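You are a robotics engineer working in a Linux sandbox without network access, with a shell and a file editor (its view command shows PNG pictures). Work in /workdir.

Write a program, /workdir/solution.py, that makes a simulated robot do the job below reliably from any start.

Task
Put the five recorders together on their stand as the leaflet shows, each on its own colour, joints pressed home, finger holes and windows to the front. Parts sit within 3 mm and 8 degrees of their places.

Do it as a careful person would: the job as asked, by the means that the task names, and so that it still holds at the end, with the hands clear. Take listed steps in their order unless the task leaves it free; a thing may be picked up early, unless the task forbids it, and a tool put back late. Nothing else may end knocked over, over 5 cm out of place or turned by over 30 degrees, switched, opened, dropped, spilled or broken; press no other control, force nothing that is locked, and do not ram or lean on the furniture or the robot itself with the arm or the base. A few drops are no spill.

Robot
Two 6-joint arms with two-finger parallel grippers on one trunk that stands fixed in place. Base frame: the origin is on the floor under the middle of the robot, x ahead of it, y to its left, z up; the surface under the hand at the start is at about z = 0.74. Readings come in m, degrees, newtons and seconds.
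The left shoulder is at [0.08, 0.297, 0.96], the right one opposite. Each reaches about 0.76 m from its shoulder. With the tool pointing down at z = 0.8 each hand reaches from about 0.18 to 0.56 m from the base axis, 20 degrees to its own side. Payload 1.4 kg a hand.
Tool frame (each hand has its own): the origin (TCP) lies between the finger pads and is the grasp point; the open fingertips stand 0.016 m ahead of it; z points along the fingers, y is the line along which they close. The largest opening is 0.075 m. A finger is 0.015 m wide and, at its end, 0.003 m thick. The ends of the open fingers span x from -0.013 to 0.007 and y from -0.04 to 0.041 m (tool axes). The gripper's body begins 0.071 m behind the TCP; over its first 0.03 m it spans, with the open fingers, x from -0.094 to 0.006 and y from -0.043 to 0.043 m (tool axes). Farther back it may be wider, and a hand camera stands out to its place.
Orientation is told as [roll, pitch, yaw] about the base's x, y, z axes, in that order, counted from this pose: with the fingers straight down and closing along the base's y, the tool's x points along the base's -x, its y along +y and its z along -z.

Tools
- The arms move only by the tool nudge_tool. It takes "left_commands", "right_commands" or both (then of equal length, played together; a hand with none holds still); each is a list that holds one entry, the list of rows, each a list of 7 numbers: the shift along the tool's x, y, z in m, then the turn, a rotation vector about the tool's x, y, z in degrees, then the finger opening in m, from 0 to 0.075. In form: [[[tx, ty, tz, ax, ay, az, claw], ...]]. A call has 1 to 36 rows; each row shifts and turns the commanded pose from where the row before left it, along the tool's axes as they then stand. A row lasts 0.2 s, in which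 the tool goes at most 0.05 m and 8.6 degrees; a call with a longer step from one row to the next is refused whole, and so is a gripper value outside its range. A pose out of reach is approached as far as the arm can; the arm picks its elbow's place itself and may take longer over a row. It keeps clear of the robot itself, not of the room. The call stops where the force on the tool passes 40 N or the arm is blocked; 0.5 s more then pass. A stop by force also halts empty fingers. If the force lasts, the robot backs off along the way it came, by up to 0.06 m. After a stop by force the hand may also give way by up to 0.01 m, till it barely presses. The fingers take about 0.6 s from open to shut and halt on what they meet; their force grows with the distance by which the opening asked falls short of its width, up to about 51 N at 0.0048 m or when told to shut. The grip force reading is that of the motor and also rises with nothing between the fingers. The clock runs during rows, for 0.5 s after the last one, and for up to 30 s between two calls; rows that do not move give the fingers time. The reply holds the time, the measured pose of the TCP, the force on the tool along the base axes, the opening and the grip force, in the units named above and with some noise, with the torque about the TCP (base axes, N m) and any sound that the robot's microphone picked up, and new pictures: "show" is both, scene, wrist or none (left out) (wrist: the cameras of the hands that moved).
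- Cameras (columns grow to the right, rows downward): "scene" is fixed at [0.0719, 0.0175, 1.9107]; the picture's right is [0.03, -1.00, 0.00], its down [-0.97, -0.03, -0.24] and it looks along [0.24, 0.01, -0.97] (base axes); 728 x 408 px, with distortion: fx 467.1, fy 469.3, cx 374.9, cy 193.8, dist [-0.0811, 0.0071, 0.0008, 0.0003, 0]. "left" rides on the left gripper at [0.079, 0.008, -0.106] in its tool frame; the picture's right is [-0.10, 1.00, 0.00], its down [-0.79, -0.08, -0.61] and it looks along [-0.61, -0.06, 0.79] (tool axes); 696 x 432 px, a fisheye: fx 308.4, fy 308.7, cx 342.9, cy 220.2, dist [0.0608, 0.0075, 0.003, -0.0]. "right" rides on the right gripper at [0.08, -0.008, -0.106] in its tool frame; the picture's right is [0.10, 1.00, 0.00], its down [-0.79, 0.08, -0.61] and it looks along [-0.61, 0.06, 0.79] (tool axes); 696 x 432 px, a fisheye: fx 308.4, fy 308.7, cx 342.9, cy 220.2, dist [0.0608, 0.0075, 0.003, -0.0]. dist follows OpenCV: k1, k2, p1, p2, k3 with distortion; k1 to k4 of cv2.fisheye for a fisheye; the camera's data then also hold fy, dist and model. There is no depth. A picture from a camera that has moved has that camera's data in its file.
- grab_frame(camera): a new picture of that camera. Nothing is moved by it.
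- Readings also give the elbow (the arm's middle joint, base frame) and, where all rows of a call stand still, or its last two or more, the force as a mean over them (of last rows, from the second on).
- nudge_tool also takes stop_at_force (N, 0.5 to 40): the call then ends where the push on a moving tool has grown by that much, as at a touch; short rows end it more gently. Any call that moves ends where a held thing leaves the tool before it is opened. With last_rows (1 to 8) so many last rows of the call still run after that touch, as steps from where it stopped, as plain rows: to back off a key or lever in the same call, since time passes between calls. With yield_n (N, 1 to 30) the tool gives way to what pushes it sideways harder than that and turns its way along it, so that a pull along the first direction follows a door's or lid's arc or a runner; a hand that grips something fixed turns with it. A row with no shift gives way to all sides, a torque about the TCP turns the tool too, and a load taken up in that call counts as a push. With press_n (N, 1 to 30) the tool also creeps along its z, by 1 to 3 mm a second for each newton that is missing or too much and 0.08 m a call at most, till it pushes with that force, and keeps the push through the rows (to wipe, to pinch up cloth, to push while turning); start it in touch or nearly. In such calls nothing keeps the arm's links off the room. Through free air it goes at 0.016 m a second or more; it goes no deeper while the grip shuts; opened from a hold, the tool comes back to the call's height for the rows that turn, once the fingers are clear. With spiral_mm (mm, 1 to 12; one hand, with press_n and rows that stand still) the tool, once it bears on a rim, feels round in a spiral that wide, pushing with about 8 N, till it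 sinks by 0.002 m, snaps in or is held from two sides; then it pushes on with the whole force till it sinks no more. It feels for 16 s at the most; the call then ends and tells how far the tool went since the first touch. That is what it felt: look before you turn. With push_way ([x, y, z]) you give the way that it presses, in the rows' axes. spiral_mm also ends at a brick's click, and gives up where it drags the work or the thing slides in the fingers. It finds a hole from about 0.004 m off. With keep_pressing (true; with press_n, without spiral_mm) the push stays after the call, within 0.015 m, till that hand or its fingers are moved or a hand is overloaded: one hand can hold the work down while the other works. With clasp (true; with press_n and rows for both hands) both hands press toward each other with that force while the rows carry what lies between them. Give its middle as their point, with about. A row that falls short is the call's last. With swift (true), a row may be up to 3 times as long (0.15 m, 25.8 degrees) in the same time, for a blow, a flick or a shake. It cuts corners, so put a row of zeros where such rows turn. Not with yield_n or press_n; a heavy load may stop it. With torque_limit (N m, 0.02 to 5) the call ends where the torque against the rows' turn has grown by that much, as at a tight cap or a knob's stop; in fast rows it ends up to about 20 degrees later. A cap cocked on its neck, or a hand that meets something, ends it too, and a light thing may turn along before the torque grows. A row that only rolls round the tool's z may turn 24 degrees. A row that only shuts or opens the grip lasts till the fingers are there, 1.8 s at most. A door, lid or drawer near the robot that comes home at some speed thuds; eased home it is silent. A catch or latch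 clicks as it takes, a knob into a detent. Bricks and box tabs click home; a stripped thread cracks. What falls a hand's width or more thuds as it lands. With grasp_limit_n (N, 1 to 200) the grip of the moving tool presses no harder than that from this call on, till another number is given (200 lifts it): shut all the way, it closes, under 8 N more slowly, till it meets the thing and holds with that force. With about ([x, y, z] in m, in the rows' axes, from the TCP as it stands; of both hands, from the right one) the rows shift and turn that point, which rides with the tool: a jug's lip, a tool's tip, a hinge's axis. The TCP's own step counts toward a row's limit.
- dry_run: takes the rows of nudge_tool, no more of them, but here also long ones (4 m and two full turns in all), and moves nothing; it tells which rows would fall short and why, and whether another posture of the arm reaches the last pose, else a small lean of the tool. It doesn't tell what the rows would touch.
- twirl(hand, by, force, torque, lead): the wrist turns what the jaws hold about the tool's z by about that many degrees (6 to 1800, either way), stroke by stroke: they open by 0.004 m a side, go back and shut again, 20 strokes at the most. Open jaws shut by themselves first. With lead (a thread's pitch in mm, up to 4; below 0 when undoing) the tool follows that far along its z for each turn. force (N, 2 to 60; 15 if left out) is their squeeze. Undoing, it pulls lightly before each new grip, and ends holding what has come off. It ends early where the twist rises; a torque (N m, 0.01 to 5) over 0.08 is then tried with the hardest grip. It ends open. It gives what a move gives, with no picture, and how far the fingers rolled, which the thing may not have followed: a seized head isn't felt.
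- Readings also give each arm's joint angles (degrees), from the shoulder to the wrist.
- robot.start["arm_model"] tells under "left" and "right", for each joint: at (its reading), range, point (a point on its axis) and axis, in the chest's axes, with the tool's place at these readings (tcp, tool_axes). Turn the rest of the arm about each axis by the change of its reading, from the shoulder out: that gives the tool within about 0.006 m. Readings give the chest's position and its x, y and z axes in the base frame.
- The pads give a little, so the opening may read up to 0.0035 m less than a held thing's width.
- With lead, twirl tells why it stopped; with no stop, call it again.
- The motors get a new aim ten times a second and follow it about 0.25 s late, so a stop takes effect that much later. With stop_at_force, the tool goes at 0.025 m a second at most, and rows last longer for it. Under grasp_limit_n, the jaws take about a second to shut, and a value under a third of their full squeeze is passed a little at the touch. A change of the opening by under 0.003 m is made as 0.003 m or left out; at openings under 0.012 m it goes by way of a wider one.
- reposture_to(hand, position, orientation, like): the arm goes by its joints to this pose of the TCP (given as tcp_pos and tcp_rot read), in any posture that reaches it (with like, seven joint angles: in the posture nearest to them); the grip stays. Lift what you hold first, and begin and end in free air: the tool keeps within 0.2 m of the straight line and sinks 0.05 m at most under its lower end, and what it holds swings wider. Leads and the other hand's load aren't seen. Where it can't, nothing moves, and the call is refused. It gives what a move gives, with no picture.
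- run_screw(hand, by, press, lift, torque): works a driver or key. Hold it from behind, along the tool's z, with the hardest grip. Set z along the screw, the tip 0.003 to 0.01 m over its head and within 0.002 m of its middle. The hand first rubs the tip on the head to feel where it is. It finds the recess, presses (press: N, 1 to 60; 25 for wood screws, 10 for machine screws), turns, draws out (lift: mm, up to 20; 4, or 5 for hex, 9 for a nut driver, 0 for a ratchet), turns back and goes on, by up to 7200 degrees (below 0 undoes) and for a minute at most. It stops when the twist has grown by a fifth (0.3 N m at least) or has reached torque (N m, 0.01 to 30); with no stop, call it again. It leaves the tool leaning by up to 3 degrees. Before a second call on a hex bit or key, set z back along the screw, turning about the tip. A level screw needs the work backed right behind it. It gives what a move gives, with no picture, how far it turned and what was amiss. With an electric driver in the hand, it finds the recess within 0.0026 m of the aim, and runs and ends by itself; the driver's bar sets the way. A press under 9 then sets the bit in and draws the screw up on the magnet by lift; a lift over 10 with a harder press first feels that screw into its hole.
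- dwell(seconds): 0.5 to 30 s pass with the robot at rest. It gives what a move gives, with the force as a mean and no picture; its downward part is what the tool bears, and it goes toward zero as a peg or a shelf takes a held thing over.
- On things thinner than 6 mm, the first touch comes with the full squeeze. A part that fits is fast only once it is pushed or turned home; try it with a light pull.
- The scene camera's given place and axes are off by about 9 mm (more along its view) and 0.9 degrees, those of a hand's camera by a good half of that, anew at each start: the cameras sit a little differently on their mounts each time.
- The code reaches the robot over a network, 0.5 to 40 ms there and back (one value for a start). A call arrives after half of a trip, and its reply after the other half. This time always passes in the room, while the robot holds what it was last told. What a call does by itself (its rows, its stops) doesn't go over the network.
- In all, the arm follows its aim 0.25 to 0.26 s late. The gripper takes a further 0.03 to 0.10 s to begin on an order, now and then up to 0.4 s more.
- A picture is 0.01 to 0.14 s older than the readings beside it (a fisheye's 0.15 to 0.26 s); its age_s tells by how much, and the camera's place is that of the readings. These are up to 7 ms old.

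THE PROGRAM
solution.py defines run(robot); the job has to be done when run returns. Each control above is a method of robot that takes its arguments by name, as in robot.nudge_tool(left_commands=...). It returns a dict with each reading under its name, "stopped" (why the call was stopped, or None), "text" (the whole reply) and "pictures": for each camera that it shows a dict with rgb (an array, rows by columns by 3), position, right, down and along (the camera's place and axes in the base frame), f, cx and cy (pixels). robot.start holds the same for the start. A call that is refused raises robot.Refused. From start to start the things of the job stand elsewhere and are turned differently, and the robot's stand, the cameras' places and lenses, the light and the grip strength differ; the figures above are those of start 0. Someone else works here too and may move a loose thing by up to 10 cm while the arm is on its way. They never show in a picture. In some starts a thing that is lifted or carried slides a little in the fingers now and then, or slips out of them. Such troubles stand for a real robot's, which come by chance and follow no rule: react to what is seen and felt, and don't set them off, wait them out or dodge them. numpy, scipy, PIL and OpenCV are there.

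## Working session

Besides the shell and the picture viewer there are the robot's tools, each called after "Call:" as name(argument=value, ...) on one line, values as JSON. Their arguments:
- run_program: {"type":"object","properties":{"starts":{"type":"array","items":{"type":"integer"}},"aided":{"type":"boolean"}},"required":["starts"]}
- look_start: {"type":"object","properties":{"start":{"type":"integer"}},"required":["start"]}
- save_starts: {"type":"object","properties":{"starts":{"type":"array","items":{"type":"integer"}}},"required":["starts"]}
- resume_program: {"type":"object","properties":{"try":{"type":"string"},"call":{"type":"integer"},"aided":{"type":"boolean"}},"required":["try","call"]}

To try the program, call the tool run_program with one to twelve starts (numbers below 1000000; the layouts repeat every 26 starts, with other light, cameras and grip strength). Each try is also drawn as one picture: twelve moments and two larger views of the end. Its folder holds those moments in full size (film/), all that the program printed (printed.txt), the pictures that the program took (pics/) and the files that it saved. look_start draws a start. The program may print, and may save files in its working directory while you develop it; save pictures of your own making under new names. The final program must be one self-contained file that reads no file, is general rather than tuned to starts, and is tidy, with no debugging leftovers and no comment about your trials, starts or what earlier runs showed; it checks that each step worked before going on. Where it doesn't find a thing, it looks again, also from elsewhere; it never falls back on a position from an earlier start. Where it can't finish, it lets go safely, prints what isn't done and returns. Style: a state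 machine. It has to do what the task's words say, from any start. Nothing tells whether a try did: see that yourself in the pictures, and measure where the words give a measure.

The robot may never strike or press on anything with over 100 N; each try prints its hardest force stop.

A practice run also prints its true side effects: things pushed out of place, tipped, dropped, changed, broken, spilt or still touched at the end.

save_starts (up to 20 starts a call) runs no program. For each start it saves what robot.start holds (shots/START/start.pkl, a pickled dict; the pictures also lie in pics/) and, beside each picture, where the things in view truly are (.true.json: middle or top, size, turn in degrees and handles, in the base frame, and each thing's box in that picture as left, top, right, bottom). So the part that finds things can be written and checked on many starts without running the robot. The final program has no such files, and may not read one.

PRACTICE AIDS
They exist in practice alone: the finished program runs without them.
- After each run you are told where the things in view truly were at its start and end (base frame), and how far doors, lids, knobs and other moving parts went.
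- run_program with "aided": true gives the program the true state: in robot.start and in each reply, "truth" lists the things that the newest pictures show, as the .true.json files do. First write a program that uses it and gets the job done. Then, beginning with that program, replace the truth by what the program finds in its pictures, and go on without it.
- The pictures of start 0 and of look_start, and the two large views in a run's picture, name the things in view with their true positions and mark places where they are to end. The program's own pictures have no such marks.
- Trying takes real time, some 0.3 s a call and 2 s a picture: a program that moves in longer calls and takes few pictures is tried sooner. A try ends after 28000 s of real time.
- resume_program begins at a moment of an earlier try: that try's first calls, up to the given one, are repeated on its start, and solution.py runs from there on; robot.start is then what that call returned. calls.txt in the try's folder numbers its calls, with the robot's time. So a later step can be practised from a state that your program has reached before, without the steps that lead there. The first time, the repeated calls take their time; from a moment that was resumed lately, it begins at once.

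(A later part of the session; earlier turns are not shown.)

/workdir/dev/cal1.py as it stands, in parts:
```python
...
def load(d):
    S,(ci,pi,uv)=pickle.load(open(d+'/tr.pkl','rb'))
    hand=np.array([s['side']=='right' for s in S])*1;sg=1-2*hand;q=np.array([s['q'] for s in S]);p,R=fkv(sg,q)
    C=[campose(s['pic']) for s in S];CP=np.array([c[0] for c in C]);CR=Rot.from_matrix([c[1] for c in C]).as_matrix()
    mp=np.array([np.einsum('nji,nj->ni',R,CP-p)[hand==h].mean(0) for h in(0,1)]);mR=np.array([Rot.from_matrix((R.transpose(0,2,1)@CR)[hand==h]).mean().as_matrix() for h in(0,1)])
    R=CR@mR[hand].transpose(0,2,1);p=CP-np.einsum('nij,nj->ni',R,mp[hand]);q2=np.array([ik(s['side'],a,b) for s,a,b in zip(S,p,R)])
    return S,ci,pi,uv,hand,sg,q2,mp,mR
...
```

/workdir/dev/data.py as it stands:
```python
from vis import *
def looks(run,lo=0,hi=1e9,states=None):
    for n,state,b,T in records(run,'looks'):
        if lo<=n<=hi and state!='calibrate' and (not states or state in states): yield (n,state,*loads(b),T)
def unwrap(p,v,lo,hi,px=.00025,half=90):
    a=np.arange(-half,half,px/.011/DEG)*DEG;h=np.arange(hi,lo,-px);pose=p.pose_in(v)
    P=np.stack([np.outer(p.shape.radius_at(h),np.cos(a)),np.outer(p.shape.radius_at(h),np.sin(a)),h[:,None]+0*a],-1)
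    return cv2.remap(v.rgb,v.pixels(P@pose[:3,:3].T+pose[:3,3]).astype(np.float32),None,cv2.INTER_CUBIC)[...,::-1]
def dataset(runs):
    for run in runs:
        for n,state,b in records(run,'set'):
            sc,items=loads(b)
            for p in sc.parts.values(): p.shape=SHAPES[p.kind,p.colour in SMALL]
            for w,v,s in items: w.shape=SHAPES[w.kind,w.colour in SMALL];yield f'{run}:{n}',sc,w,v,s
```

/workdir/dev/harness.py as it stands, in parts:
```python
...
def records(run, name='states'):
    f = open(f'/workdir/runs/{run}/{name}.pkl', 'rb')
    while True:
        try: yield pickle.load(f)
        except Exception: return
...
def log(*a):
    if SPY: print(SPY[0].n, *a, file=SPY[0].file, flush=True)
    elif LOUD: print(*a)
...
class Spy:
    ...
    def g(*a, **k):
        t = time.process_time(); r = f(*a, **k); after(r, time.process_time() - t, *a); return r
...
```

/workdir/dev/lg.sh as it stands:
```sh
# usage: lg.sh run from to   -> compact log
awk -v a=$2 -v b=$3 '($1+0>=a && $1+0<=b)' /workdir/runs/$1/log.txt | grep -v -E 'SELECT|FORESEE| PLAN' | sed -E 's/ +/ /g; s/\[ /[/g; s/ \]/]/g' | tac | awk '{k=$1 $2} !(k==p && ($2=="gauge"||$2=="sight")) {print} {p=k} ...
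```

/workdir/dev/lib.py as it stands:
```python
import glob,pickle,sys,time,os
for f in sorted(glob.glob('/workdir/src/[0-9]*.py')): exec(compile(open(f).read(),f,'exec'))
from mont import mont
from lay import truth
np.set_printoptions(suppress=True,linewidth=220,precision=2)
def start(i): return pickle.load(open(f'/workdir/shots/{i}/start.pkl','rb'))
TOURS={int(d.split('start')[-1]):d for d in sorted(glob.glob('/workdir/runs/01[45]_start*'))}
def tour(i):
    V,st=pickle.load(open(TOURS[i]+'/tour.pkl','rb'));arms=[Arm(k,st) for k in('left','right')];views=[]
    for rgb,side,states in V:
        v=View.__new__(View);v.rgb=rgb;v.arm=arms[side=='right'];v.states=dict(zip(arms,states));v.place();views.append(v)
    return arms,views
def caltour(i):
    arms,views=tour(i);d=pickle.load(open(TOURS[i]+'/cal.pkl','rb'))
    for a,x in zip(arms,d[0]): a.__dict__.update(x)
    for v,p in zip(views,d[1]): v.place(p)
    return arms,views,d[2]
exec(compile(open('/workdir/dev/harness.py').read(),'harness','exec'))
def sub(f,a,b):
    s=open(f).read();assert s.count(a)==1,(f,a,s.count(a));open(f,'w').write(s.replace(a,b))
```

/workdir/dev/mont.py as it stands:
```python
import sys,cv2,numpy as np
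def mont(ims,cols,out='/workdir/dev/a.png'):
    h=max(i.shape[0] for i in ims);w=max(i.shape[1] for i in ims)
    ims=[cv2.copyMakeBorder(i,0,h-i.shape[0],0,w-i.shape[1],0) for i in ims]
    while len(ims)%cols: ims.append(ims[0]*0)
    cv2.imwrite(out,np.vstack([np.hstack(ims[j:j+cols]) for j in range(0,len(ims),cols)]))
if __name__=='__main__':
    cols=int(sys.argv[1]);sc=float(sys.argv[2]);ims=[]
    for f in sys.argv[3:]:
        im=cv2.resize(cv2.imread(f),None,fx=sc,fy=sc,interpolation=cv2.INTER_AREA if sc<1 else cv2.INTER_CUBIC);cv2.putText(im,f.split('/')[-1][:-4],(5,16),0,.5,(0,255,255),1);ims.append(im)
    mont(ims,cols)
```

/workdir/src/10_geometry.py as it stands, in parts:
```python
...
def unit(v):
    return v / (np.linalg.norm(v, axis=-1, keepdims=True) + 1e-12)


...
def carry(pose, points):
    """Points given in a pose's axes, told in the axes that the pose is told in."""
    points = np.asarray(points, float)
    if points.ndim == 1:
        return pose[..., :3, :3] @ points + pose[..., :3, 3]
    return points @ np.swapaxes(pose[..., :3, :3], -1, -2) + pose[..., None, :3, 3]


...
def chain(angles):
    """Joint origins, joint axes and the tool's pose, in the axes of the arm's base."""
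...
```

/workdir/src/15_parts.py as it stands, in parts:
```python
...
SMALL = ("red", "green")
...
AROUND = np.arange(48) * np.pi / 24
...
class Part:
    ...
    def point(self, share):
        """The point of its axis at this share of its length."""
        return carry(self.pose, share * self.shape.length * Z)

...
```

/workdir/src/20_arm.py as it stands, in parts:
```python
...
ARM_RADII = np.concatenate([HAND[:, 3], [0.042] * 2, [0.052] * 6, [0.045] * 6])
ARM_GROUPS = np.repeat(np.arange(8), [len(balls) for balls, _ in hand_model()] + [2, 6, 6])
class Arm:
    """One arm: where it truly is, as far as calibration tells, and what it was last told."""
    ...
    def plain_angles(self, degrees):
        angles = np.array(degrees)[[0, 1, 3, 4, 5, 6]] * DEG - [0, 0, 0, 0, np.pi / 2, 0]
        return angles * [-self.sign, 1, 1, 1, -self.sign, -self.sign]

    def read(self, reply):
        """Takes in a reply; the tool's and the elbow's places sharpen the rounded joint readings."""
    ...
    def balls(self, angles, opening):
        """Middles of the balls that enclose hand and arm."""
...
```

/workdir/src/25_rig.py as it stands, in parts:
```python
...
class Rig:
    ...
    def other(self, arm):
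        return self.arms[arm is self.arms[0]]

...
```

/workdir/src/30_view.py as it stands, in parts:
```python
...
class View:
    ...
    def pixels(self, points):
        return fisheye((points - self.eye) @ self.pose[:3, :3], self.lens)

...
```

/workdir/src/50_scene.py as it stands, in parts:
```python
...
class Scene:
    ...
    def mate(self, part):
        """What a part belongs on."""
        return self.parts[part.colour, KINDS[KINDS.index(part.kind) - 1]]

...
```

Call:
run_program(starts=[0,2,5,8], aided=true)

```text
start 0: the program ran to its end; ended at 1046 s after 472 calls; force stops 0; side effects: recorder brown middle is still touched; picture: runs/021_start0/film.png
truly, at the start (base frame, m): red recorder foot middle [0.559, 0.145, 0.765], turned -79.0 degrees; cream recorder foot middle [0.329, -0.451, 0.773], turned 69.0 degrees; brown recorder foot middle [0.582, -0.168, 0.773], turned 125.0 degrees; blue recorder foot middle [0.235, 0.277, 0.773], turned 35.0 degrees; green recorder foot middle [0.248, -0.316, 0.765], turned -128.0 degrees; red recorder body middle [0.376, -0.283, 0.817], turned -46.0 degrees; red recorder head middle [0.258, 0.206, 0.753], turned 20.0 degrees; cream recorder body middle [0.419, -0.218, 0.835], turned -83.0 degrees; cream recorder head middle [0.46, 0.338, 0.755], turned 111.0 degrees; brown recorder body middle [0.487, -0.329, 0.835], turned -38.0 degrees; brown recorder head middle [0.317, 0.098, 0.755], turned 82.0 degrees; blue recorder body middle [0.453, -0.274, 0.835], turned -68.0 degrees; blue recorder head middle [0.504, 0.53, 0.755], turned 74.0 degrees; green recorder body middle [0.411, -0.339, 0.817], turned -30.0 degrees; green recorder head middle [0.309, 0.391, 0.753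], turned -79.0 degrees; drying board middle [0.423, -0.292, 0.762], turned -58.0 degrees
truly, at the end (base frame, m): red recorder foot middle [0.45, 0.198, 0.789], turned -91.0 degrees; cream recorder foot middle [0.451, 0.124, 0.797], turned -83.0 degrees; brown recorder foot middle [0.45, 0.05, 0.797], turned -89.0 degrees; blue recorder foot middle [0.45, -0.024, 0.797], turned -94.0 degrees; green recorder foot middle [0.45, -0.099, 0.789], turned -90.0 degrees; red recorder body middle [0.45, 0.198, 0.866], turned -92.0 degrees; red recorder head middle [0.258, 0.206, 0.753], turned 20.0 degrees; cream recorder body middle [0.451, 0.124, 0.896], turned -85.0 degrees; cream recorder head middle [0.46, 0.338, 0.755], turned 111.0 degrees; brown recorder body middle [0.447, 0.051, 0.93], turned -1.0 degrees; brown recorder head middle [0.317, 0.098, 0.755], turned 82.0 degrees; blue recorder body middle [0.453, -0.273, 0.835], turned -68.0 degrees; blue recorder head middle [0.504, 0.53, 0.755], turned 74.0 degrees; green recorder body middle [0.411, -0.338, 0.817], turned -30.0 degrees; green recorder head middle [0.309, 0.391, 0.753], turned -79.0 degrees; recorder stand middle [0.45, 0.05, 0.773], turned -90.0 degrees
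transport (brown foot): there is no free way there
insert (brown foot): it doesn't slide on
align (green foot): right hand out of reach, approached as far as the arm can
inspect (green foot): the left arm has no free way back
align (brown body): left hand out of reach, approached as far as the arm can
transport (brown body): left hand out of reach, approached as far as the arm can
match (brown body): right hand out of reach, approached as far as the arm can
transport (brown body): right hand out of reach, approached as far as the arm can
transport (brown body): right hand out of reach, approached as far as the arm can
transport (brown body): right hand out of reach, approached as far as the arm can
transport (brown body): right hand out of reach, approached as far as the arm can
transport (brown body): right hand out of reach, approached as far as the arm can
transport (brown body): right hand out of reach, approached as far as the arm can
transport (brown body): right hand out of reach, approached as far as the arm can
transport (brown body): right hand out of reach, approached as far as the arm can
transport (brown body): right hand out of reach, approached as far as the arm can
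transport (brown body): right hand out of reach, approached as far as the arm can
transport (brown body): right hand out of reach, approached as far as the arm can
transport (brown body): right hand out of reach, approached as far as the arm can
transport (brown body): right hand out of reach, approached as far as the arm can
transport (brown body): right hand out of reach, approached as far as the arm can
transport (brown body): right hand out of reach, approached as far as the arm can
Not done: the brown body is not in its place
Not done: the blue body is not in its place
Not done: the green body is not in its place
Not done: the red head is not in its place
Not done: the cream head is not in its place
Not done: the brown head is not in its place
Not done: the blue head is not in its place
Not done: the green head is not in its place
calls 471 real 1406 wait 1240 cpu 135

start 2: the program ran to its end; ended at 4434 s after 1914 calls; force stops 0; side effects: recorder green foot on the floor; recorder green middle on the floor; picture: runs/021_start2/film.png
truly, at the start (base frame, m): red recorder foot middle [0.378, 0.267, 0.765], turned 65.0 degrees; cream recorder foot middle [0.406, -0.1, 0.773], turned 129.0 degrees; brown recorder foot middle [0.341, -0.223, 0.773], turned -65.0 degrees; blue recorder foot middle [0.421, 0.514, 0.773], turned 52.0 degrees; green recorder foot middle [0.358, -0.328, 0.765], turned 58.0 degrees; red recorder body middle [0.558, -0.319, 0.817], turned -86.0 degrees; red recorder head middle [0.41, 0.374, 0.753], turned 153.0 degrees; cream recorder body middle [0.632, -0.297, 0.835], turned -123.0 degrees; cream recorder head middle [0.509, 0.269, 0.755], turned 145.0 degrees; brown recorder body middle [0.614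, -0.425, 0.835], turned -78.0 degrees; brown recorder head middle [0.343, 0.045, 0.755], turned 149.0 degrees; blue recorder body middle [0.623, -0.361, 0.835], turned -108.0 degrees; blue recorder head middle [0.33, 0.251, 0.755], turned 83.0 degrees; green recorder body middle [0.549, -0.384, 0.817], turned -70.0 degrees; green recorder head middle [0.375, 0.148, 0.753], turned -156.0 degrees; recorder stand middle [0.5, 0.0, 0.773], turned -90.0 degrees
truly, at the end (base frame, m): red recorder foot middle [0.405, -0.438, 0.753], turned -139.0 degrees; cream recorder foot middle [0.501, 0.074, 0.797], turned -90.0 degrees; brown recorder foot middle [0.501, 0.0, 0.797], turned -91.0 degrees; blue recorder foot middle [0.652, -0.238, 0.765], turned -29.0 degrees; red recorder body middle [0.355, -0.381, 0.751], turned -139.0 degrees; red recorder head middle [0.33, -0.099, 0.753], turned 136.0 degrees; cream recorder body middle [0.501, 0.074, 0.896], turned -88.0 degrees; brown recorder body middle [0.501, 0.0, 0.896], turned -86.0 degrees; brown recorder head middle [0.318, 0.037, 0.755], turned -157.0 degrees; blue recorder body middle [0.604, -0.324, 0.767], turned -29.0 degrees; blue recorder head middle [0.532, 0.489, 0.801], turned 21.0 degrees
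sn't slide on
insert (cream head): it doesn't slide on
insert (cream head): it doesn't slide on
insert (cream head): it doesn't slide on
insert (cream head): it doesn't slide on
insert (cream head): it doesn't slide on
insert (cream head): it doesn't slide on
insert (brown head): it doesn't slide on
insert (brown head): it doesn't slide on
insert (brown head): it doesn't slide on
insert (brown head): it doesn't slide on
insert (brown head): it doesn't slide on
insert (brown head): it doesn't slide on
insert (brown head): it doesn't slide on
insert (brown head): it doesn't slide on
insert (brown head): it doesn't slide on
align (brown head): it isn't seen in the fingers as it should be
insert (blue head): it doesn't slide on
insert (blue head): it doesn't slide on
insert (blue head): it doesn't slide on
align (blue head): it isn't seen in the fingers as it should be
align (blue head): it isn't seen in the fingers as it should be
align (blue head): it isn't seen in the fingers as it should be
align (blue head): it isn't seen in the fingers as it should be
insert (green head): it doesn't slide on
align (green head): it isn't seen in the fingers as it should be
align (green head): it isn't seen in the fingers as it should be
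align (green head): it isn't seen in the fingers as it should be
align (green head): it isn't seen in the fingers as it should be
align (green head): it isn't seen in the fingers as it should be
align (green head): it isn't seen in the fingers as it should be
align (green head): it isn't seen in the fingers as it should be
align (red body): it isn't seen in the fingers as it should be
align (red body): it isn't seen in the fingers as it should be
release (red body): stopped in row 3 (left hand): the arm was blocked; the commanded pose is now the measured one
release (red body): out of reach
grasp (red body): the hand doesn't get there
align (red body): it isn't seen in the fingers as it should be
align (red body): it isn't seen in the fingers as it should be
grasp (brown body): the hand doesn't get there
grasp (brown body): the hand doesn't get there
grasp (brown body): the hand doesn't get there
Not done: the red body is not in its place
Not done: the green body is not in its place
Not done: the red head is not in its place
Not done: the cream head is not in its place
Not done: the brown head is not in its place
Not done: the blue head is not in its place
Not done: the green head is not in its place
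calls 1914 real 5672 wait 5288 cpu 343

start 5: the program ran to its end; ended at 4398 s after 1952 calls; force stops 0; side effects: none; picture: runs/021_start5/film.png
truly, at the start (base frame, m): red recorder foot middle [0.582, 0.446, 0.765], turned -75.0 degrees; cream recorder foot middle [0.665, -0.27, 0.773], turned 71.0 degrees; brown recorder foot middle [0.386, -0.458, 0.773], turned -74.0 degrees; blue recorder foot middle [0.403, 0.479, 0.773], turned 13.0 degrees; green recorder foot middle [0.284, -0.263, 0.765], turned 35.0 degrees; red recorder body middle [0.488, -0.249, 0.817], turned -91.0 degrees; red recorder head middle [0.371, 0.124, 0.753], turned -156.0 degrees; cream recorder body middle [0.564, -0.234, 0.835], turned -128.0 degrees; cream recorder head middle [0.606, 0.34, 0.755], turned -120.0 degrees; brown recorder body middle [0.533, -0.361, 0.835], turned -83.0 degrees; brown recorder head middle [0.491, 0.536, 0.755], turned -94.0 degrees; blue recorder body middle [0.548, -0.297, 0.835], turned -113.0 degrees; blue recorder head middle [0.487, 0.332, 0.755], turned 120.0 degrees; green recorder body middle [0.473, -0.313, 0.817], turned -75.0 degrees; green recorder head middle [0.321, 0.204, 0.753], turned -41.0 degrees; drying board middle [0.514, -0.289, 0.762], turned -103.0 degrees
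truly, at the end (base frame, m): red recorder foot middle [0.348, -0.26, 0.753], turned 138.0 degrees; cream recorder foot middle [0.486, 0.114, 0.797], turned 175.0 degrees; brown recorder foot middle [0.488, 0.04, 0.797], turned -88.0 degrees; blue recorder foot middle [0.493, -0.034, 0.797], turned -99.0 degrees; green recorder foot middle [0.496, -0.108, 0.789], turned -87.0 degrees; red recorder body middle [0.4, -0.205, 0.751], turned 138.0 degrees; red recorder head middle [0.359, 0.535, 0.753], turned 119.0 degrees; cream recorder body middle [0.486, 0.114, 0.896], turned 172.0 degrees; cream recorder head middle [0.498, 0.259, 0.768], turned -151.0 degrees; brown recorder body middle [0.488, 0.04, 0.896], turned -87.0 degrees; brown recorder head middle [0.34, 0.039, 0.755], turned -124.0 degrees; blue recorder body middle [0.493, -0.034, 0.896], turned -100.0 degrees; blue recorder head middle [0.389, -0.167, 0.755], turned -45.0 degrees; green recorder body middle [0.496, -0.108, 0.866], turned -87.0 degrees; green recorder head middle [0.349, 0.231, 0.787], turned -11.0 degrees; recorder stand middle [0.489, 0.04, 0.773], turned -87.0 degrees
 get there
grasp (green head): the hand doesn't get there
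insert (green head): it doesn't slide on
grasp (blue body): the hand doesn't get there
grasp (blue body): the hand doesn't get there
release (blue body): right hand out of reach, approached as far as the arm can
approach (blue body): there is no free way there
approach (blue body): the right arm has no free way back
approach (blue body): there is no free way there
approach (blue body): the right arm has no free way back
approach (green body): the right arm has no free way back
approach (green body): there is no free way there
approach (green body): there is no free way there
approach (green body): there is no free way there
approach (green body): there is no free way there
approach (green body): the right arm has no free way back
approach (green body): there is no free way there
approach (green body): there is no free way there
approach (green body): there is no free way there
approach (green body): there is no free way there
finish (green head): the right arm has no free way back
finish (green head): the right arm has no free way back
finish (green head): the right arm has no free way back
finish (green head): the right arm has no free way back
finish (green head): the right arm has no free way back
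finish (green head): the right arm has no free way back
finish (green head): the right arm has no free way back
finish (green head): the right arm has no free way back
finish (green head): the right arm has no free way back
finish (green head): the right arm has no free way back
finish (green head): the right arm has no free way back
finish (green head): the right arm has no free way back
finish (green head): the right arm has no free way back
finish (green head): the right arm has no free way back
finish (green head): the right arm has no free way back
finish (green head): the right arm has no free way back
finish (green head): the right arm has no free way back
finish (green head): the right arm has no free way back
finish (green head): the right arm has no free way back
Not done: the red body is not in its place
Not done: the cream body is not pressed home
Not done: the blue body is not in its place
Not done: the green body is not in its place
Not done: the red head is not in its place
Not done: the cream head is not in its place
Not done: the brown head is not in its place
Not done: the blue head is not in its place
Not done: the green head is not in its place
calls 1952 real 5745 wait 5350 cpu 351

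start 8: the program ran to its end; ended at 3655 s after 1560 calls; force stops 0; side effects: none; picture: runs/021_start8/film.png
truly, at the start (base frame, m): red recorder foot middle [0.29, 0.125, 0.765], turned 113.0 degrees; cream recorder foot middle [0.625, -0.501, 0.773], turned 169.0 degrees; brown recorder foot middle [0.312, -0.171, 0.773], turned 106.0 degrees; blue recorder foot middle [0.371, -0.011, 0.773], turned -53.0 degrees; green recorder foot middle [0.313, -0.343, 0.765], turned 72.0 degrees; red recorder body middle [0.499, -0.282, 0.817], turned -88.0 degrees; red recorder head middle [0.515, 0.494, 0.753], turned -27.0 degrees; cream recorder body middle [0.573, -0.264, 0.835], turned -125.0 degrees; cream recorder head middle [0.508, 0.27, 0.755], turned -143.0 degrees; brown recorder body middle [0.55, -0.391, 0.835], turned -80.0 degrees; brown recorder head middle [0.615, 0.075, 0.755], turned -99.0 degrees; blue recorder body middle [0.562, -0.328, 0.835], turned -110.0 degrees; blue recorder head middle [0.312, 0.446, 0.755], turned 65.0 degrees; green recorder body middle [0.487, -0.347, 0.817], turned -72.0 degrees; green recorder head middle [0.51, 0.37, 0.753], turned -166.0 degrees; drying board middle [0.527, -0.321, 0.762], turned -100.0 degrees
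truly, at the end (base frame, m): red recorder foot middle [0.474, 0.136, 0.789], turned -109.0 degrees; cream recorder foot middle [0.5, 0.074, 0.797], turned -94.0 degrees; brown recorder foot middle [0.386, 0.34, 0.773], turned 141.0 degrees; blue recorder foot middle [0.5, -0.074, 0.797], turned -89.0 degrees; green recorder foot middle [0.534, -0.145, 0.775], turned -82.0 degrees; red recorder body middle [0.474, 0.136, 0.866], turned -107.0 degrees; red recorder head middle [0.401, -0.524, 0.753], turned 141.0 degrees; cream recorder body middle [0.5, 0.074, 0.896], turned -97.0 degrees; cream recorder head middle [0.341, 0.132, 0.755], turned 55.0 degrees; brown recorder body middle [0.386, 0.341, 0.872], turned 144.0 degrees; brown recorder head middle [0.381, 0.043, 0.801], turned -54.0 degrees; blue recorder body middle [0.5, -0.074, 0.896], turned -89.0 degrees; blue recorder head middle [0.282, -0.107, 0.755], turned 179.0 degrees; green recorder body middle [0.608, -0.135, 0.76], turned -82.0 degrees; green recorder head middle [0.38, 0.49, 0.753], turned -145.0 degrees
nsert (cream head): it doesn't slide on
insert (cream head): it doesn't slide on
transport (cream head): the right arm has no free way back
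transport (cream head): the right arm has no free way back
transport (cream head): the right arm has no free way back
transport (cream head): the right arm has no free way back
transport (cream head): the right arm has no free way back
transport (cream head): the right arm has no free way back
insert (brown head): it doesn't slide on
insert (brown head): it doesn't slide on
align (brown head): it isn't seen in the fingers as it should be
align (brown head): it isn't seen in the fingers as it should be
align (brown head): it isn't seen in the fingers as it should be
align (brown head): it isn't seen in the fingers as it should be
align (brown head): it isn't seen in the fingers as it should be
align (brown head): it isn't seen in the fingers as it should be
insert (blue head): it doesn't slide on
insert (blue head): it doesn't slide on
insert (blue head): it doesn't slide on
insert (blue head): it doesn't slide on
insert (blue head): it doesn't slide on
insert (blue head): it doesn't slide on
align (blue head): it isn't seen in the fingers as it should be
align (blue head): it isn't seen in the fingers as it should be
align (blue head): it isn't seen in the fingers as it should be
insert (green head): it doesn't slide on
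insert (green head): it doesn't slide on
insert (green head): it doesn't slide on
insert (green head): it doesn't slide on
insert (green head): it doesn't slide on
insert (green head): it doesn't slide on
insert (green head): it doesn't slide on
insert (green head): it doesn't slide on
insert (green head): it doesn't slide on
insert (green head): it doesn't slide on
approach (brown body): left hand out of reach, approached as far as the arm can
approach (brown body): left hand out of reach, approached as far as the arm can
approach (brown body): left hand out of reach, approached as far as the arm can
approach (brown body): left hand out of reach, approached as far as the arm can
approach (brown body): left hand out of reach, approached as far as the arm can
Not done: the brown body is not in its place
Not done: the green body is not in its place
Not done: the red head is not in its place
Not done: the cream head is not in its place
Not done: the brown head is not in its place
Not done: the blue head is not in its place
Not done: the green head is not in its place
calls 1560 real 5255 wait 4803 cpu 413
```

```bash
cd /workdir; grep -n "INSERT red head" runs/021_start{2,5,8}/log.txt | cut -c1-150 | head -8; n=$(grep "INSERT red head" runs/021_start2/log.txt | head -1 | cut -d' ' -f1); sh dev/lg.sh 021_start2 $((n-22)) $((n+12))
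```

```text
runs/021_start2/log.txt:794:641 INSERT red head [head [502 147 979] y-103 t1] [body [501 148 866] y0 t0]
runs/021_start2/log.txt:812:658 INSERT red head [head [500 148 979] y-71 t1] [body [500 148 866] y3 t0]
runs/021_start2/log.txt:830:672 INSERT red head [head [500 148 979] y-57 t1] [body [500 148 866] y16 t0]
runs/021_start2/log.txt:848:685 INSERT red head [head [500 148 980] y-93 t1] [body [500 148 866] y25 t0]
runs/021_start2/log.txt:866:695 INSERT red head [head [500 148 980] y-140 t1] [body [500 148 866] y29 t0]
runs/021_start2/log.txt:890:715 INSERT red head [head [501 148 981] y-56 t1] [body [500 148 866] y50 t0]
runs/021_start5/log.txt:805:640 INSERT red head [head [500 198 979] y-87 t0] [body [500 198 866] y0 t0]
runs/021_start5/log.txt:823:652 INSERT red head [head [500 199 979] y-64 t3] [body [499 199 873] y23 t1]
619 sight body 0.54 d[0.5 -0.8 0.9] r0.2
619 face body kept -0 ->-10.9 [ y-10 t0]
619 face foot kept +0 ->-10.7 [ y-8 t0]
619 INSPECT green body [[500 -148 866] y-10 t0] [[500 -148 789] y-8 t0]
623 sight body 0.62 d[-0.8 2. -0.3] r0.2
623 face body seen -0 ->-11.3 [ y-10 t0]
623 face foot seen -0 ->-10.9 [ y-8 t0]
623 plan L70/0.52! c0.0 0.2s
623 APPROACH green body [[500 -148 866] y-10 t0] [[500 -148 789] y-8 t0]
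626 sight body 0.65 d[-1.6 -1.8 -0.3] r0.1
626 face body seen +1 ->-10.7 [ y-10 t0]
626 face foot seen +3 ->-7.9 [ y-8 t0]
626 plan L75/0.39s c3.5 1.0s
626 APPROACH red head [[410 374 753] y-117 t89] [[501 148 866] y0 t0]
628 sight head 0.64 d[-0.9 -0.5 0.8] r0.2
628 face head kept -0 ->-117.3 [ y-117 t89]
628 GRASP red head [[410 374 753] y-117 t89] [[501 148 866] y0 t0]
632 width 22.0
632 LIFT red head [[411 375 753] y-145 t89] [[501 148 866] y0 t0]
634 gauge head 0.49 d[0.8 -0.1 1.2] r1.0
634 face head kept -0 ->-116.7 [ y-134 t89]
634 TRANSPORT red head [[413 375 773] y-134 t89] [[501 148 866] y0 t0]
635 ALIGN red head [[501 150 988] y-102 t0] [[501 148 866] y0 t0]
637 gauge head 0.52 d[2.2 -0.5 0.1] r0.3 body 0.65 d[0.1 -1.5 1.1] r0.2
637 face head kept -0 ->-103.1 [ y-102 t1]
637 face body kept -0 ->-1.3 [ y0 t0]
640 trim [-0.2 -0.] h 5.0
641 gauge head 0.52 d[0.2 -0.1 0.4] r0.2 body 0.67 d[0. -0.4 -0.2] r0.1
641 face head kept -0 ->-103.9 [ y-103 t1]
641 face body seen +0 ->-1.1 [ y0 t0]
641 INSERT red head [[502 147 979] y-103 t1] [[501 148 866] y0 t0]
643 PRINT insert (red head): it doesn't slide on
643 RECOVER red head [[503 148 971] y-102 t3] [[503 148 866] y1 t2]
644 plan L76/0.40s c3.1 1.2s
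644 TRANSPORT red head [[501 149 989] y-102 t2] [[501 148 883] y1 t1]
646 ALIGN red head [[499 148 990] y-71 t1] [[500 148 866] y3 t0]
648 gauge head 0.47 d[-0.4 -0.8 -0.3] r0.7 body 0.63 d[-0.6 -0.2 0.1] r0.2
648 face head kept -0 ->-72.4 [ y-71 t1]
648 face body seen +8 ->7.2 [ y3 t0]
```

```bash
cd /workdir/dev && cat > q6.py <<'EOF'
from lib import *
for run in ['021_start2','021_start5','021_start8']:
    C={c[0]:c for c in records(run,'calls')}
    L=open(f'../runs/{run}/log.txt').read().split('\n');k=0
    for l in L:
        w=l.split()
        if len(w)>3 and w[1]=='INSERT' and w[3]=='head':
            n=int(w[0]);col=w[2];s=.766 if col in SMALL else 1;out=[]
            for m in range(n,n+4):
                T=C[m][3];h,b=T[col+' head'],T[col+' body']
                if h['n']<m or b['n']<m: out.append('-');continue
                d=np.subtract(h['centre'],b['centre'])*1e3
                out.append(f"({d[0]:.0f},{d[1]:.0f}) g{np.linalg.norm(d)-140.5*s:.1f} t{h['tilt']:.0f}/{b['tilt']:.0f} z{b['centre'][2]*1e3:.0f}")
            k+=1
            if k%3==1: print(run[-1],n,col,' | '.join(out))
print(C[n][3][col+' head'])
EOF
python q6.py
```

```text
2 641 red (1,-1) g5.4 t1/0 z866 | (2,-1) g-2.6 t2/0 z866 | (0,0) g-2.6 t3/2 z866 | (0,1) g-1.6 t2/1 z883
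2 685 red (0,0) g6.4 t1/0 z866 | (1,-1) g-2.6 t1/0 z866 | (0,0) g-2.6 t3/2 z866 | (1,0) g-1.6 t2/2 z885
2 770 cream (0,-1) g7.5 t1/0 z896 | (0,-2) g-3.5 t1/0 z896 | (-3,2) g-4.5 t4/1 z896 | (-1,2) g16.5 t3/0 z896
2 808 cream (0,1) g7.5 t1/0 z896 | (0,-2) g-4.5 t2/0 z896 | (-3,1) g-5.5 t4/1 z896 | (-2,0) g-5.5 t3/1 z916
2 841 cream (0,0) g4.5 t1/0 z896 | (1,-1) g-2.5 t1/0 z896 | (-1,0) g-4.5 t2/1 z896 | (0,1) g16.5 t2/0 z896
2 896 cream (-2,0) g7.5 t2/0 z896 | (0,1) g-3.5 t1/0 z896 | (-2,1) g-4.5 t4/1 z896 | (-1,-1) g16.5 t3/0 z896
2 1003 brown (0,0) g3.5 t0/0 z896 | (1,0) g-4.5 t0/0 z896 | (0,0) g-4.5 t3/2 z896 | (0,1) g-4.5 t1/1 z906
2 1057 brown (0,1) g1.5 t0/0 z896 | (1,1) g-2.5 t1/0 z896 | (-1,-1) g-4.5 t2/1 z896 | (1,1) g-5.5 t1/1 z918
2 1102 brown (0,-1) g4.5 t1/0 z896 | (1,0) g-4.5 t1/0 z896 | (0,-1) g-4.5 t3/2 z896 | (1,-1) g-3.5 t1/1 z904
2 1267 blue (0,0) g-4.5 t1/1 z915 | (3,1) g-4.5 t3/1 z898 | (-1,0) g-6.5 t2/1 z896 | (0,0) g-6.5 t2/1 z920
5 640 red (0,0) g5.4 t0/0 z866 | (1,0) g-2.6 t1/0 z866 | (0,0) g-2.6 t2/2 z866 | (1,0) g-1.6 t1/1 z881
5 1245 blue (0,0) g3.5 t1/0 z896 | (1,0) g-4.5 t1/0 z896 | (1,0) g-4.5 t2/2 z896 | (3,-1) g-4.5 t2/1 z896
5 1381 blue (0,0) g6.5 t1/0 z896 | (2,0) g-4.5 t1/0 z896 | (0,1) g-4.5 t1/1 z896 | (3,-1) g-4.5 t2/1 z899
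8 566 red (-1,1) g7.4 t2/0 z866 | (0,0) g-1.6 t1/0 z866 | (-2,1) g-2.6 t3/1 z866 | (-1,1) g-1.6 t3/1 z887
8 700 cream (0,0) g2.5 t1/0 z896 | (1,-1) g-4.5 t2/0 z896 | (-1,0) g-4.5 t3/1 z896 | (-1,0) g-4.5 t2/1 z915
8 811 cream (1,2) g7.5 t1/0 z896 | (1,2) g0.5 t2/0 z896 | (0,3) g0.5 t3/1 z896 | (3,2) g16.5 t3/0 z896
8 1003 blue (0,-1) g4.5 t2/0 z896 | (-1,-2) g-3.5 t2/0 z896 | (-2,-1) g-4.5 t2/2 z896 | (-3,-3) g13.6 t1/0 z896
8 1080 blue (-1,0) g2.5 t1/0 z896 | (1,1) g-5.5 t0/0 z896 | (1,0) g-5.5 t2/3 z896 | (1,1) g-4.5 t1/2 z917
8 1188 green (1,-1) g10.4 t1/0 z866 | (1,-2) g-2.6 t2/0 z866 | (-1,1) g-2.6 t3/0 z866 | (-1,1) g-2.6 t2/1 z886
8 1226 green (0,1) g13.4 t2/0 z866 | (1,1) g0.4 t1/0 z866 | (-1,2) g-1.6 t3/0 z866 | (-3,5) g18.5 t2/0 z866
8 1267 green (-1,1) g9.4 t3/0 z866 | (-1,2) g-1.6 t2/0 z866 | (0,2) g-2.6 t3/1 z866 | (1,2) g-1.6 t2/0 z882
8 1298 green (0,0) g7.4 t1/0 z866 | (-1,-1) g-2.6 t1/0 z866 | (-1,2) g-2.6 t3/0 z866 | (-1,2) g-1.6 t3/0 z886
{'name': 'green recorder head', 'centre': [0.5, -0.148, 0.981], 'size': [0.027, 0.027, 0.094], 'yaw': -165.0, 'tilt': 1, 'foot_top_z': [0.934, 1.028], 'n': 1298}
```

```bash
cd /workdir/dev && cat > q7.py <<'EOF'
from data import *
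ims=[]
def crop(v,c,span=.06,size=330):
    w=unit(c-v.eye);side=unit(np.cross(w,Z));up=np.cross(side,w);g=(np.arange(size)-(size-1)/2)*span/size
    im=cv2.remap(v.rgb,v.pixels(c+g[None,:,None]*side-g[:,None,None]*up).astype(np.float32),None,cv2.INTER_CUBIC);return (255*(im/255.)**.75).astype(np.uint8)[...,::-1].copy()
for lo in (1003,770,641):
  for n,state,job,views,T in looks('021_start2',lo,lo):
    m=job.scene.mate(job.part)
    ims.append(np.vstack([crop(v,m.point(1)) for v in views]))
cv2.imwrite('a.png',np.hstack(ims))
EOF
python q7.py; python -c "
import json,glob
d=json.load(open(glob.glob('/workdir/shots/2/pics/*scene*.true.json')[0]));print(str(d)[-900:])"
```

```text
210]}, {'name': 'blue recorder body', 'centre': [0.623, -0.361, 0.835], 'size': [0.023, 0.023, 0.159], 'yaw': -108.0, 'tilt': 0, 'foot_top_z': [0.756, 0.915], 'box': [464, 216, 475, 262]}, {'name': 'blue recorder head', 'centre': [0.33, 0.251, 0.755], 'size': [0.031, 0.031, 0.122], 'yaw': 83.0, 'tilt': 89, 'foot_top_z': [0.739, 0.771], 'box': [311, 163, 322, 185]}, {'name': 'green recorder body', 'centre': [0.549, -0.384, 0.817], 'size': [0.02, 0.02, 0.122], 'yaw': -70.0, 'tilt': 0, 'foot_top_z': [0.756, 0.878], 'box': [444, 237, 454, 273]}, {'name': 'green recorder head', 'centre': [0.375, 0.148, 0.753], 'size': [0.027, 0.027, 0.094], 'yaw': -156.0, 'tilt': 89, 'foot_top_z': [0.739, 0.768], 'box': [325, 180, 346, 196]}, {'name': 'recorder stand', 'centre': [0.5, 0.0, 0.773], 'size': [0.38, 0.09, 0.067], 'yaw': -90.0, 'tilt': 0, 'foot_top_z': [0.74, 0.807], 'box': [355, 170, 418, 242]}]}
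```

View /workdir/dev/a.png

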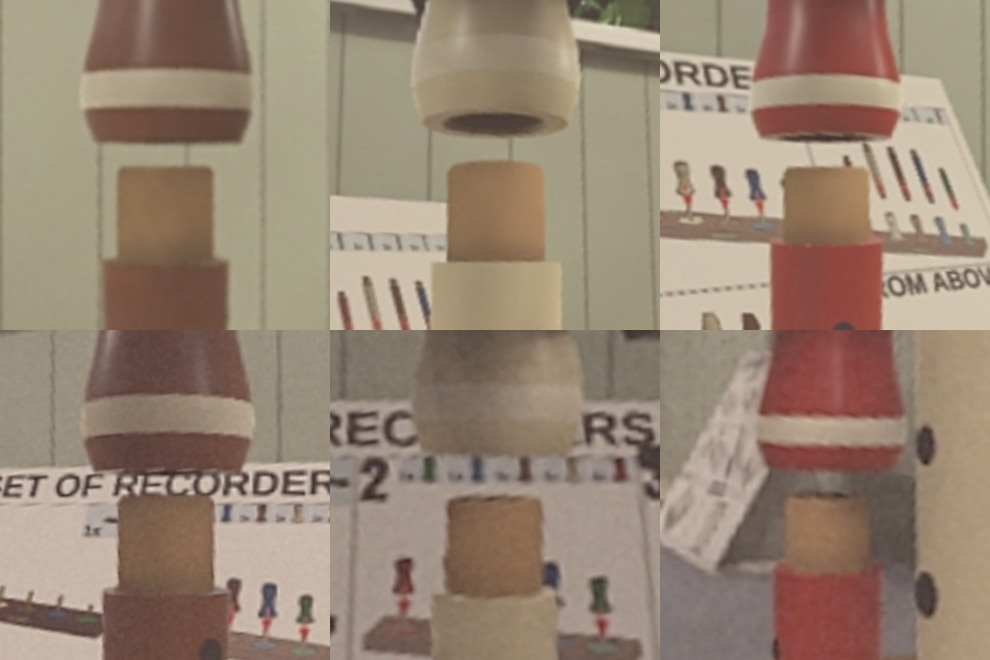

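```bash
cd /workdir && grep -h -E "reply|REFUSED" runs/021_start0/log.txt | cut -c1-230 | head -14; cd dev; cat > q8.py <<'EOF'
from lib import *
np.set_printoptions(precision=0)
for run in ['021_start0','021_start2','021_start5','021_start8']:
    C={c[0]:c for c in records(run,'calls')};last=-9
    for l in open(f'../runs/{run}/log.txt'):
        if 'reply' in l and ('out of reach' in l or 'would meet' in l or 'stopped' in l):
            n=int(l.split()[0]);side='left' if 'left' in l else 'right'
            if n-last>8: print(run[-1],n,side,l.split('[(')[1][:25],*[np.array(C[m][2][side+'_joint angles'])[[0,1,3,4,5,6]] for m in (n-1,n,n+1)],C[n+1][1])
            last=n
print({k:v for k,v in start(0)['arm_model']['right'].items() if k in('range',)},start(0)['arm_model']['left']['range'])
EOF
python q8.py
```

```text
254   reply [('right hand out of reach, approached as far as the arm can', 'row 1 (row 1: the arm would meet the other arm; short by 0.008 m and 4.0 degrees)')]
309   reply [('heard', 'snap')]
362   reply [('heard', 'snap')]
379   reply [('left hand out of reach, approached as far as the arm can', 'row 16 (row 16: the arm would meet the other arm; short by 0.032 m and 4.0 degrees)')]
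382   reply [('left hand out of reach, approached as far as the arm can', 'row 1 (row 1: the arm would meet the other arm; short by 0.035 m and 5.0 degrees)')]
382 REFUSED reposture_to it found no way there; nothing moved
425   reply [('right hand out of reach, approached as far as the arm can', 'row 23 (row 23: the arm would meet the other arm; short by 0.008 m and 1.0 degrees)')]
428   reply [('right hand out of reach, approached as far as the arm can', 'row 3 (row 3: the arm would meet the other arm; short by 0.038 m and 2.0 degrees)')]
431   reply [('right hand out of reach, approached as far as the arm can', 'row 1 (row 1: the arm would meet the other arm; short by 0.017 m and 3.0 degrees)')]
434   reply [('right hand out of reach, approached as far as the arm can', 'row 1 (row 1: the arm would meet the other arm; short by 0.016 m and 2.0 degrees)')]
437   reply [('right hand out of reach, approached as far as the arm can', 'row 1 (row 1: the arm would meet the other arm; short by 0.018 m and 2.0 degrees)')]
440   reply [('right hand out of reach, approached as far as the arm can', 'row 1 (row 1: the arm would meet the other arm; short by 0.021 m and 2.0 degrees)')]
443   reply [('right hand out of reach, approached as far as the arm can', 'row 1 (row 1: the arm would meet the other arm; short by 0.019 m and 2.0 degrees)')]
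446   reply [('right hand out of reach, approached as far as the arm can', 'row 1 (row 1: the arm would meet the other arm; short by 0.016 m and 1.0 degrees)')]
0 254 right 'right hand out of reach, [ 32.  36.  86.  50. 118.  72.] [ 33.  36.  85.  50. 118.  72.] [ 32.  36.  85.  50. 118.  73.] reposture_to
0 379 left 'left hand out of reach,  [-56.  -6.  94.  59.  76. -26.] [ 62.  10. 101.  47. 148.  32.] [ 62.  10. 101.  46. 149.  32.] reposture_to
0 425 right 'right hand out of reach, [-58.  -7.  96.  60.  76. -21.] [ 50.  30. 134. -18. 154. -32.] [ 50.  30. 134. -18. 154. -32.] reposture_to
2 454 right 'right hand out of reach, [ 44.  36.  63.  53. 118.  48.] [ 46.  29.  54.  63. 120.  48.] [ 46.  29.  54.  63. 120.  48.] reposture_to
2 559 right 'right hand out of reach, [ 21.  26.  92.  34. 101.  28.] [ 21.  27.  92.  34. 101.  28.] [ 21.  26.  91.  34. 101.  28.] reposture_to
2 1578 left 'stopped', 'stopped in ro [-36.  54. 125.  52.  15.  52.] [-37.  54. 122.  60.  18.  47.] [-37.  54. 122.  59.  18.  48.] reposture_to
5 361 right 'right hand out of reach, [ 43.  46. 123. -54.  98.  93.] [ 44.  32. 125. -41. 112.  94.] [ 44.  32. 125. -40. 112.  94.] reposture_to
5 395 right 'right hand out of reach, [-58.  -7.  96.  59.  74. -26.] [ 53.  37.  91.  31. 135.  98.] [ 53.  37.  91.  31. 135.  98.] reposture_to
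5 1951 right 'right hand out of reach, [ 17.  36.  80.  36.  27. -62.] [ 17.  36.  80.  36.  27. -63.] [ 17.  36.  80.  36.  27. -63.] reposture_to
8 155 left 'left hand out of reach,  [-56.  -8.  96.  60.  78. -24.] [ 71.  26. 114. -34. 153.  57.] [ 71.  26. 113. -35. 153.  57.] reposture_to
8 185 left 'left hand out of reach,  [-57.  -7.  96.  60.  77. -24.] [ 75.  35.  91.  10. 123. -20.] [ 75.  35.  91.  10. 123. -20.] reposture_to
8 358 right 'right hand out of reach, [-58.  -8.  95.  61.  75. -24.] [ 67.   8. 111.  12. 140.  -4.] [ 67.   8. 111.  12. 140.  -4.] reposture_to
8 499 left 'left hand out of reach,  [ 64.  58.  85. -17. 143. -54.] [ 59.  31. 107.  16. 151. -57.] [ 59.  31. 107.  16. 151. -56.] reposture_to
8 572 right 'right hand out of reach, [-58.  -8.  97.  61.  75. -25.] [ 69.  20.  69.  58. 138. -38.] [ 69.  20.  70.  58. 138. -38.] reposture_to
8 1382 left 'left hand out of reach,  [-57.  -6.  94.  60.  76. -24.] [ 73.  63.  44.  67.  91. -94.] [ 73.  63.  44.  67.  92. -94.] reposture_to
8 1403 left 'left hand out of reach,  [-56.  -8.  96.  59.  77. -23.] [ 66.  50.  72.  36. 113.  76.] [ 66.  50.  72.  36. 113.  77.] reposture_to
{'range': [[-148.0, 173.0], [-88.0, 118.0], [0.0, 0.0], [2.0, 175.0], [-88.0, 88.0], [2.0, 178.0], [-118.0, 118.0]]} [[-148.0, 173.0], [-88.0, 118.0], [0.0, 0.0], [2.0, 175.0], [-88.0, 88.0], [2.0, 178.0], [-118.0, 118.0]]
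```

```bash
cd /workdir/dev; grep -h -E "reply" ../runs/021_start*/log.txt | grep -o -E "\(row [0-9]+: [^;]*" | sed 's/.*: //' | sort | uniq -c; cat > q8.py <<'EOF'
from lib import *
np.set_printoptions(precision=0)
arms=[Arm(k,start(0)) for k in('left','right')]
names=['upper','fore','wrist','hand']
def segs(a,rep):
    q=a.plain_angles(rep[a.side+'_joint angles']);o,_,t=chain(q);P=np.array([o[1],o[2],o[3],o[4],t[:3,3]])+a.shoulder
    return np.linspace(P[:-1],P[1:],30,axis=1),a.balls(q,.02)
def dist(rep):
    (a,A),(b,B)=[segs(x,rep) for x in arms]
    G=np.linalg.norm(A[:,None]-B,axis=-1)-ARM_RADII[:,None]-ARM_RADII;i,j=np.unravel_index(G.argmin(),G.shape)
    return np.linalg.norm(a[:,None,:,None]-b[None,:,None],axis=-1).min((2,3))*1e3,G.min()*1e3,(ARM_GROUPS[i],ARM_GROUPS[j])
ok=[]
for run in ['021_start0','021_start2','021_start5','021_start8']:
    last=-9
    for n,name,rep,T,cm in records(run,'calls'):
        bad=[v for k,v in rep.items() if 'out of reach' in k]
        D,g,gr=dist(rep)
        if bad:
            if n-last>8: i,j=np.unravel_index(D.argmin(),D.shape);print(run[-1],n,names[i],names[j],f'{D.min():.0f} gap {g:.0f}',int(gr[0]),int(gr[1]),bad[0][-52:])
            last=n
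        elif n-last>3: ok.append((D,g))
print(np.min([d for d,g in ok],0));print(np.percentile([g for d,g in ok],[0,.5,1,2,5,10]))
EOF
python q8.py
```

```text
      1 the arm can't take that pose from this posture
     38 the arm would meet the other arm
      5 the arm would meet the robot's body
0 254 fore upper 116 gap 31 5 7 eet the other arm; short by 0.008 m and 4.0 degrees)
0 379 hand hand 128 gap 38 2 6 eet the other arm; short by 0.032 m and 4.0 degrees)
0 425 hand hand 203 gap 62 4 5 eet the other arm; short by 0.008 m and 1.0 degrees)
2 454 fore hand 216 gap 30 6 4 eet the other arm; short by 0.039 m and 2.0 degrees)
2 559 hand hand 144 gap 49 5 4 eet the other arm; short by 0.007 m and 1.0 degrees)
5 361 hand hand 107 gap 38 4 2 eet the other arm; short by 0.037 m and 3.0 degrees)
5 395 hand hand 136 gap 45 4 2 eet the other arm; short by 0.025 m and 3.0 degrees)
5 1951 upper hand 545 gap 463 6 6 e from this posture; short by 0.0 m and 4.0 degrees)
8 155 hand fore 137 gap 17 2 6 eet the other arm; short by 0.026 m and 2.0 degrees)
8 185 wrist upper 134 gap 32 2 7 eet the other arm; short by 0.022 m and 2.0 degrees)
8 358 hand hand 136 gap 16 4 1 eet the other arm; short by 0.009 m and 0.0 degrees)
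8 499 hand hand 147 gap 28 2 4 eet the other arm; short by 0.036 m and 5.0 degrees)
8 572 fore hand 184 gap 53 6 2 eet the other arm; short by 0.024 m and 1.0 degrees)
8 1382 wrist upper 187 gap 81 2 7  the robot's body; short by 0.008 m and 1.0 degrees)
8 1403 wrist upper 256 gap 115 4 7  the robot's body; short by 0.005 m and 1.0 degrees)
[[283. 174. 153. 153.]
 [118. 116. 139. 128.]
 [118. 129. 116. 112.]
 [132. 121.  97.  45.]]
[-11.   7.  12.  15.  25.  32.]
```

```bash
cd /workdir/dev; cat > q9.py <<'EOF'
from data import *
c=[]
for n,state,job,views,T in looks('021_start0',0,430,('align','match')):
    for v in views:
        o=job.rig.other(v.arm);og,ax,t=chain(o.angles);w=carry(o.base,og[4]);px=v.pixels(w);d=np.linalg.norm(w-v.eye)
        if abs(px[0]-345)<230 and abs(px[1]-200)<130: c.append((abs(unit(w-v.eye)@ax[4]),n,v,o))
c.sort(key=lambda x:x[0]);ims=[];used=[]
for s,n,v,o in c:
    if any(abs(n-u)<15 for u in used) or len(used)==4: continue
    used.append(n);im=(255*(v.rgb/255.)**.55).astype(np.uint8)[...,::-1].copy()
    for b,r,g in zip(o.balls(o.angles,o.width),ARM_RADII,ARM_GROUPS):
        if g<2: continue
        w=unit(b-v.eye);a=unit(np.cross(w,Z));P=b+r*(np.outer(np.cos(AROUND),a)+np.outer(np.sin(AROUND),np.cross(w,a)))
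        cv2.polylines(im,[v.pixels(P).astype(np.int32)],True,[(0,255,0),(0,255,255),(255,0,255)][g%3],1)
    ims.append(im)
print(used);cv2.imwrite('a.png',np.vstack([np.hstack(ims[:2]),np.hstack(ims[2:])]))
EOF
python q9.py
```

```text
[300, 127]Traceback (most recent call last):
  File "/workdir/dev/q9.py", line 16, in <module>
    print(used);cv2.imwrite('a.png',np.vstack([np.hstack(ims[:2]),np.hstack(ims[2:])]))
                                                                  ~~~~~~~~~^^^^^^^^^
    return _nx.concatenate(arrs, 1, dtype=dtype, casting=casting)
           ~~~~~~~~~~~~~~~^^^^^^^^^^^^^^^^^^^^^^^^^^^^^^^^^^^^^^^
ValueError: need at least one array to concatenate
```

View /workdir/dev/a.png

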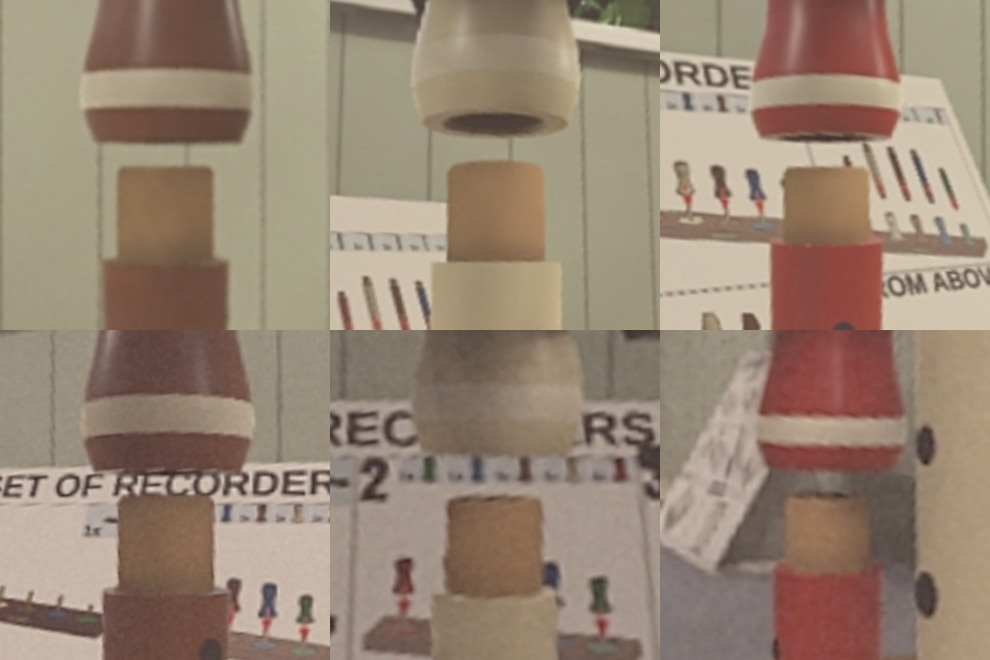

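```bash
cd /workdir/dev; sed -i 's/np.vstack(\[np.hstack(ims\[:2\]),np.hstack(ims\[2:\])\])/np.hstack(ims[:2])/' q9.py; sed -i "s/looks('021_start0',0,430/looks('021_start8',0,900/" q9.py; python q9.py
```

```text
[301, 649, 736, 765]
```

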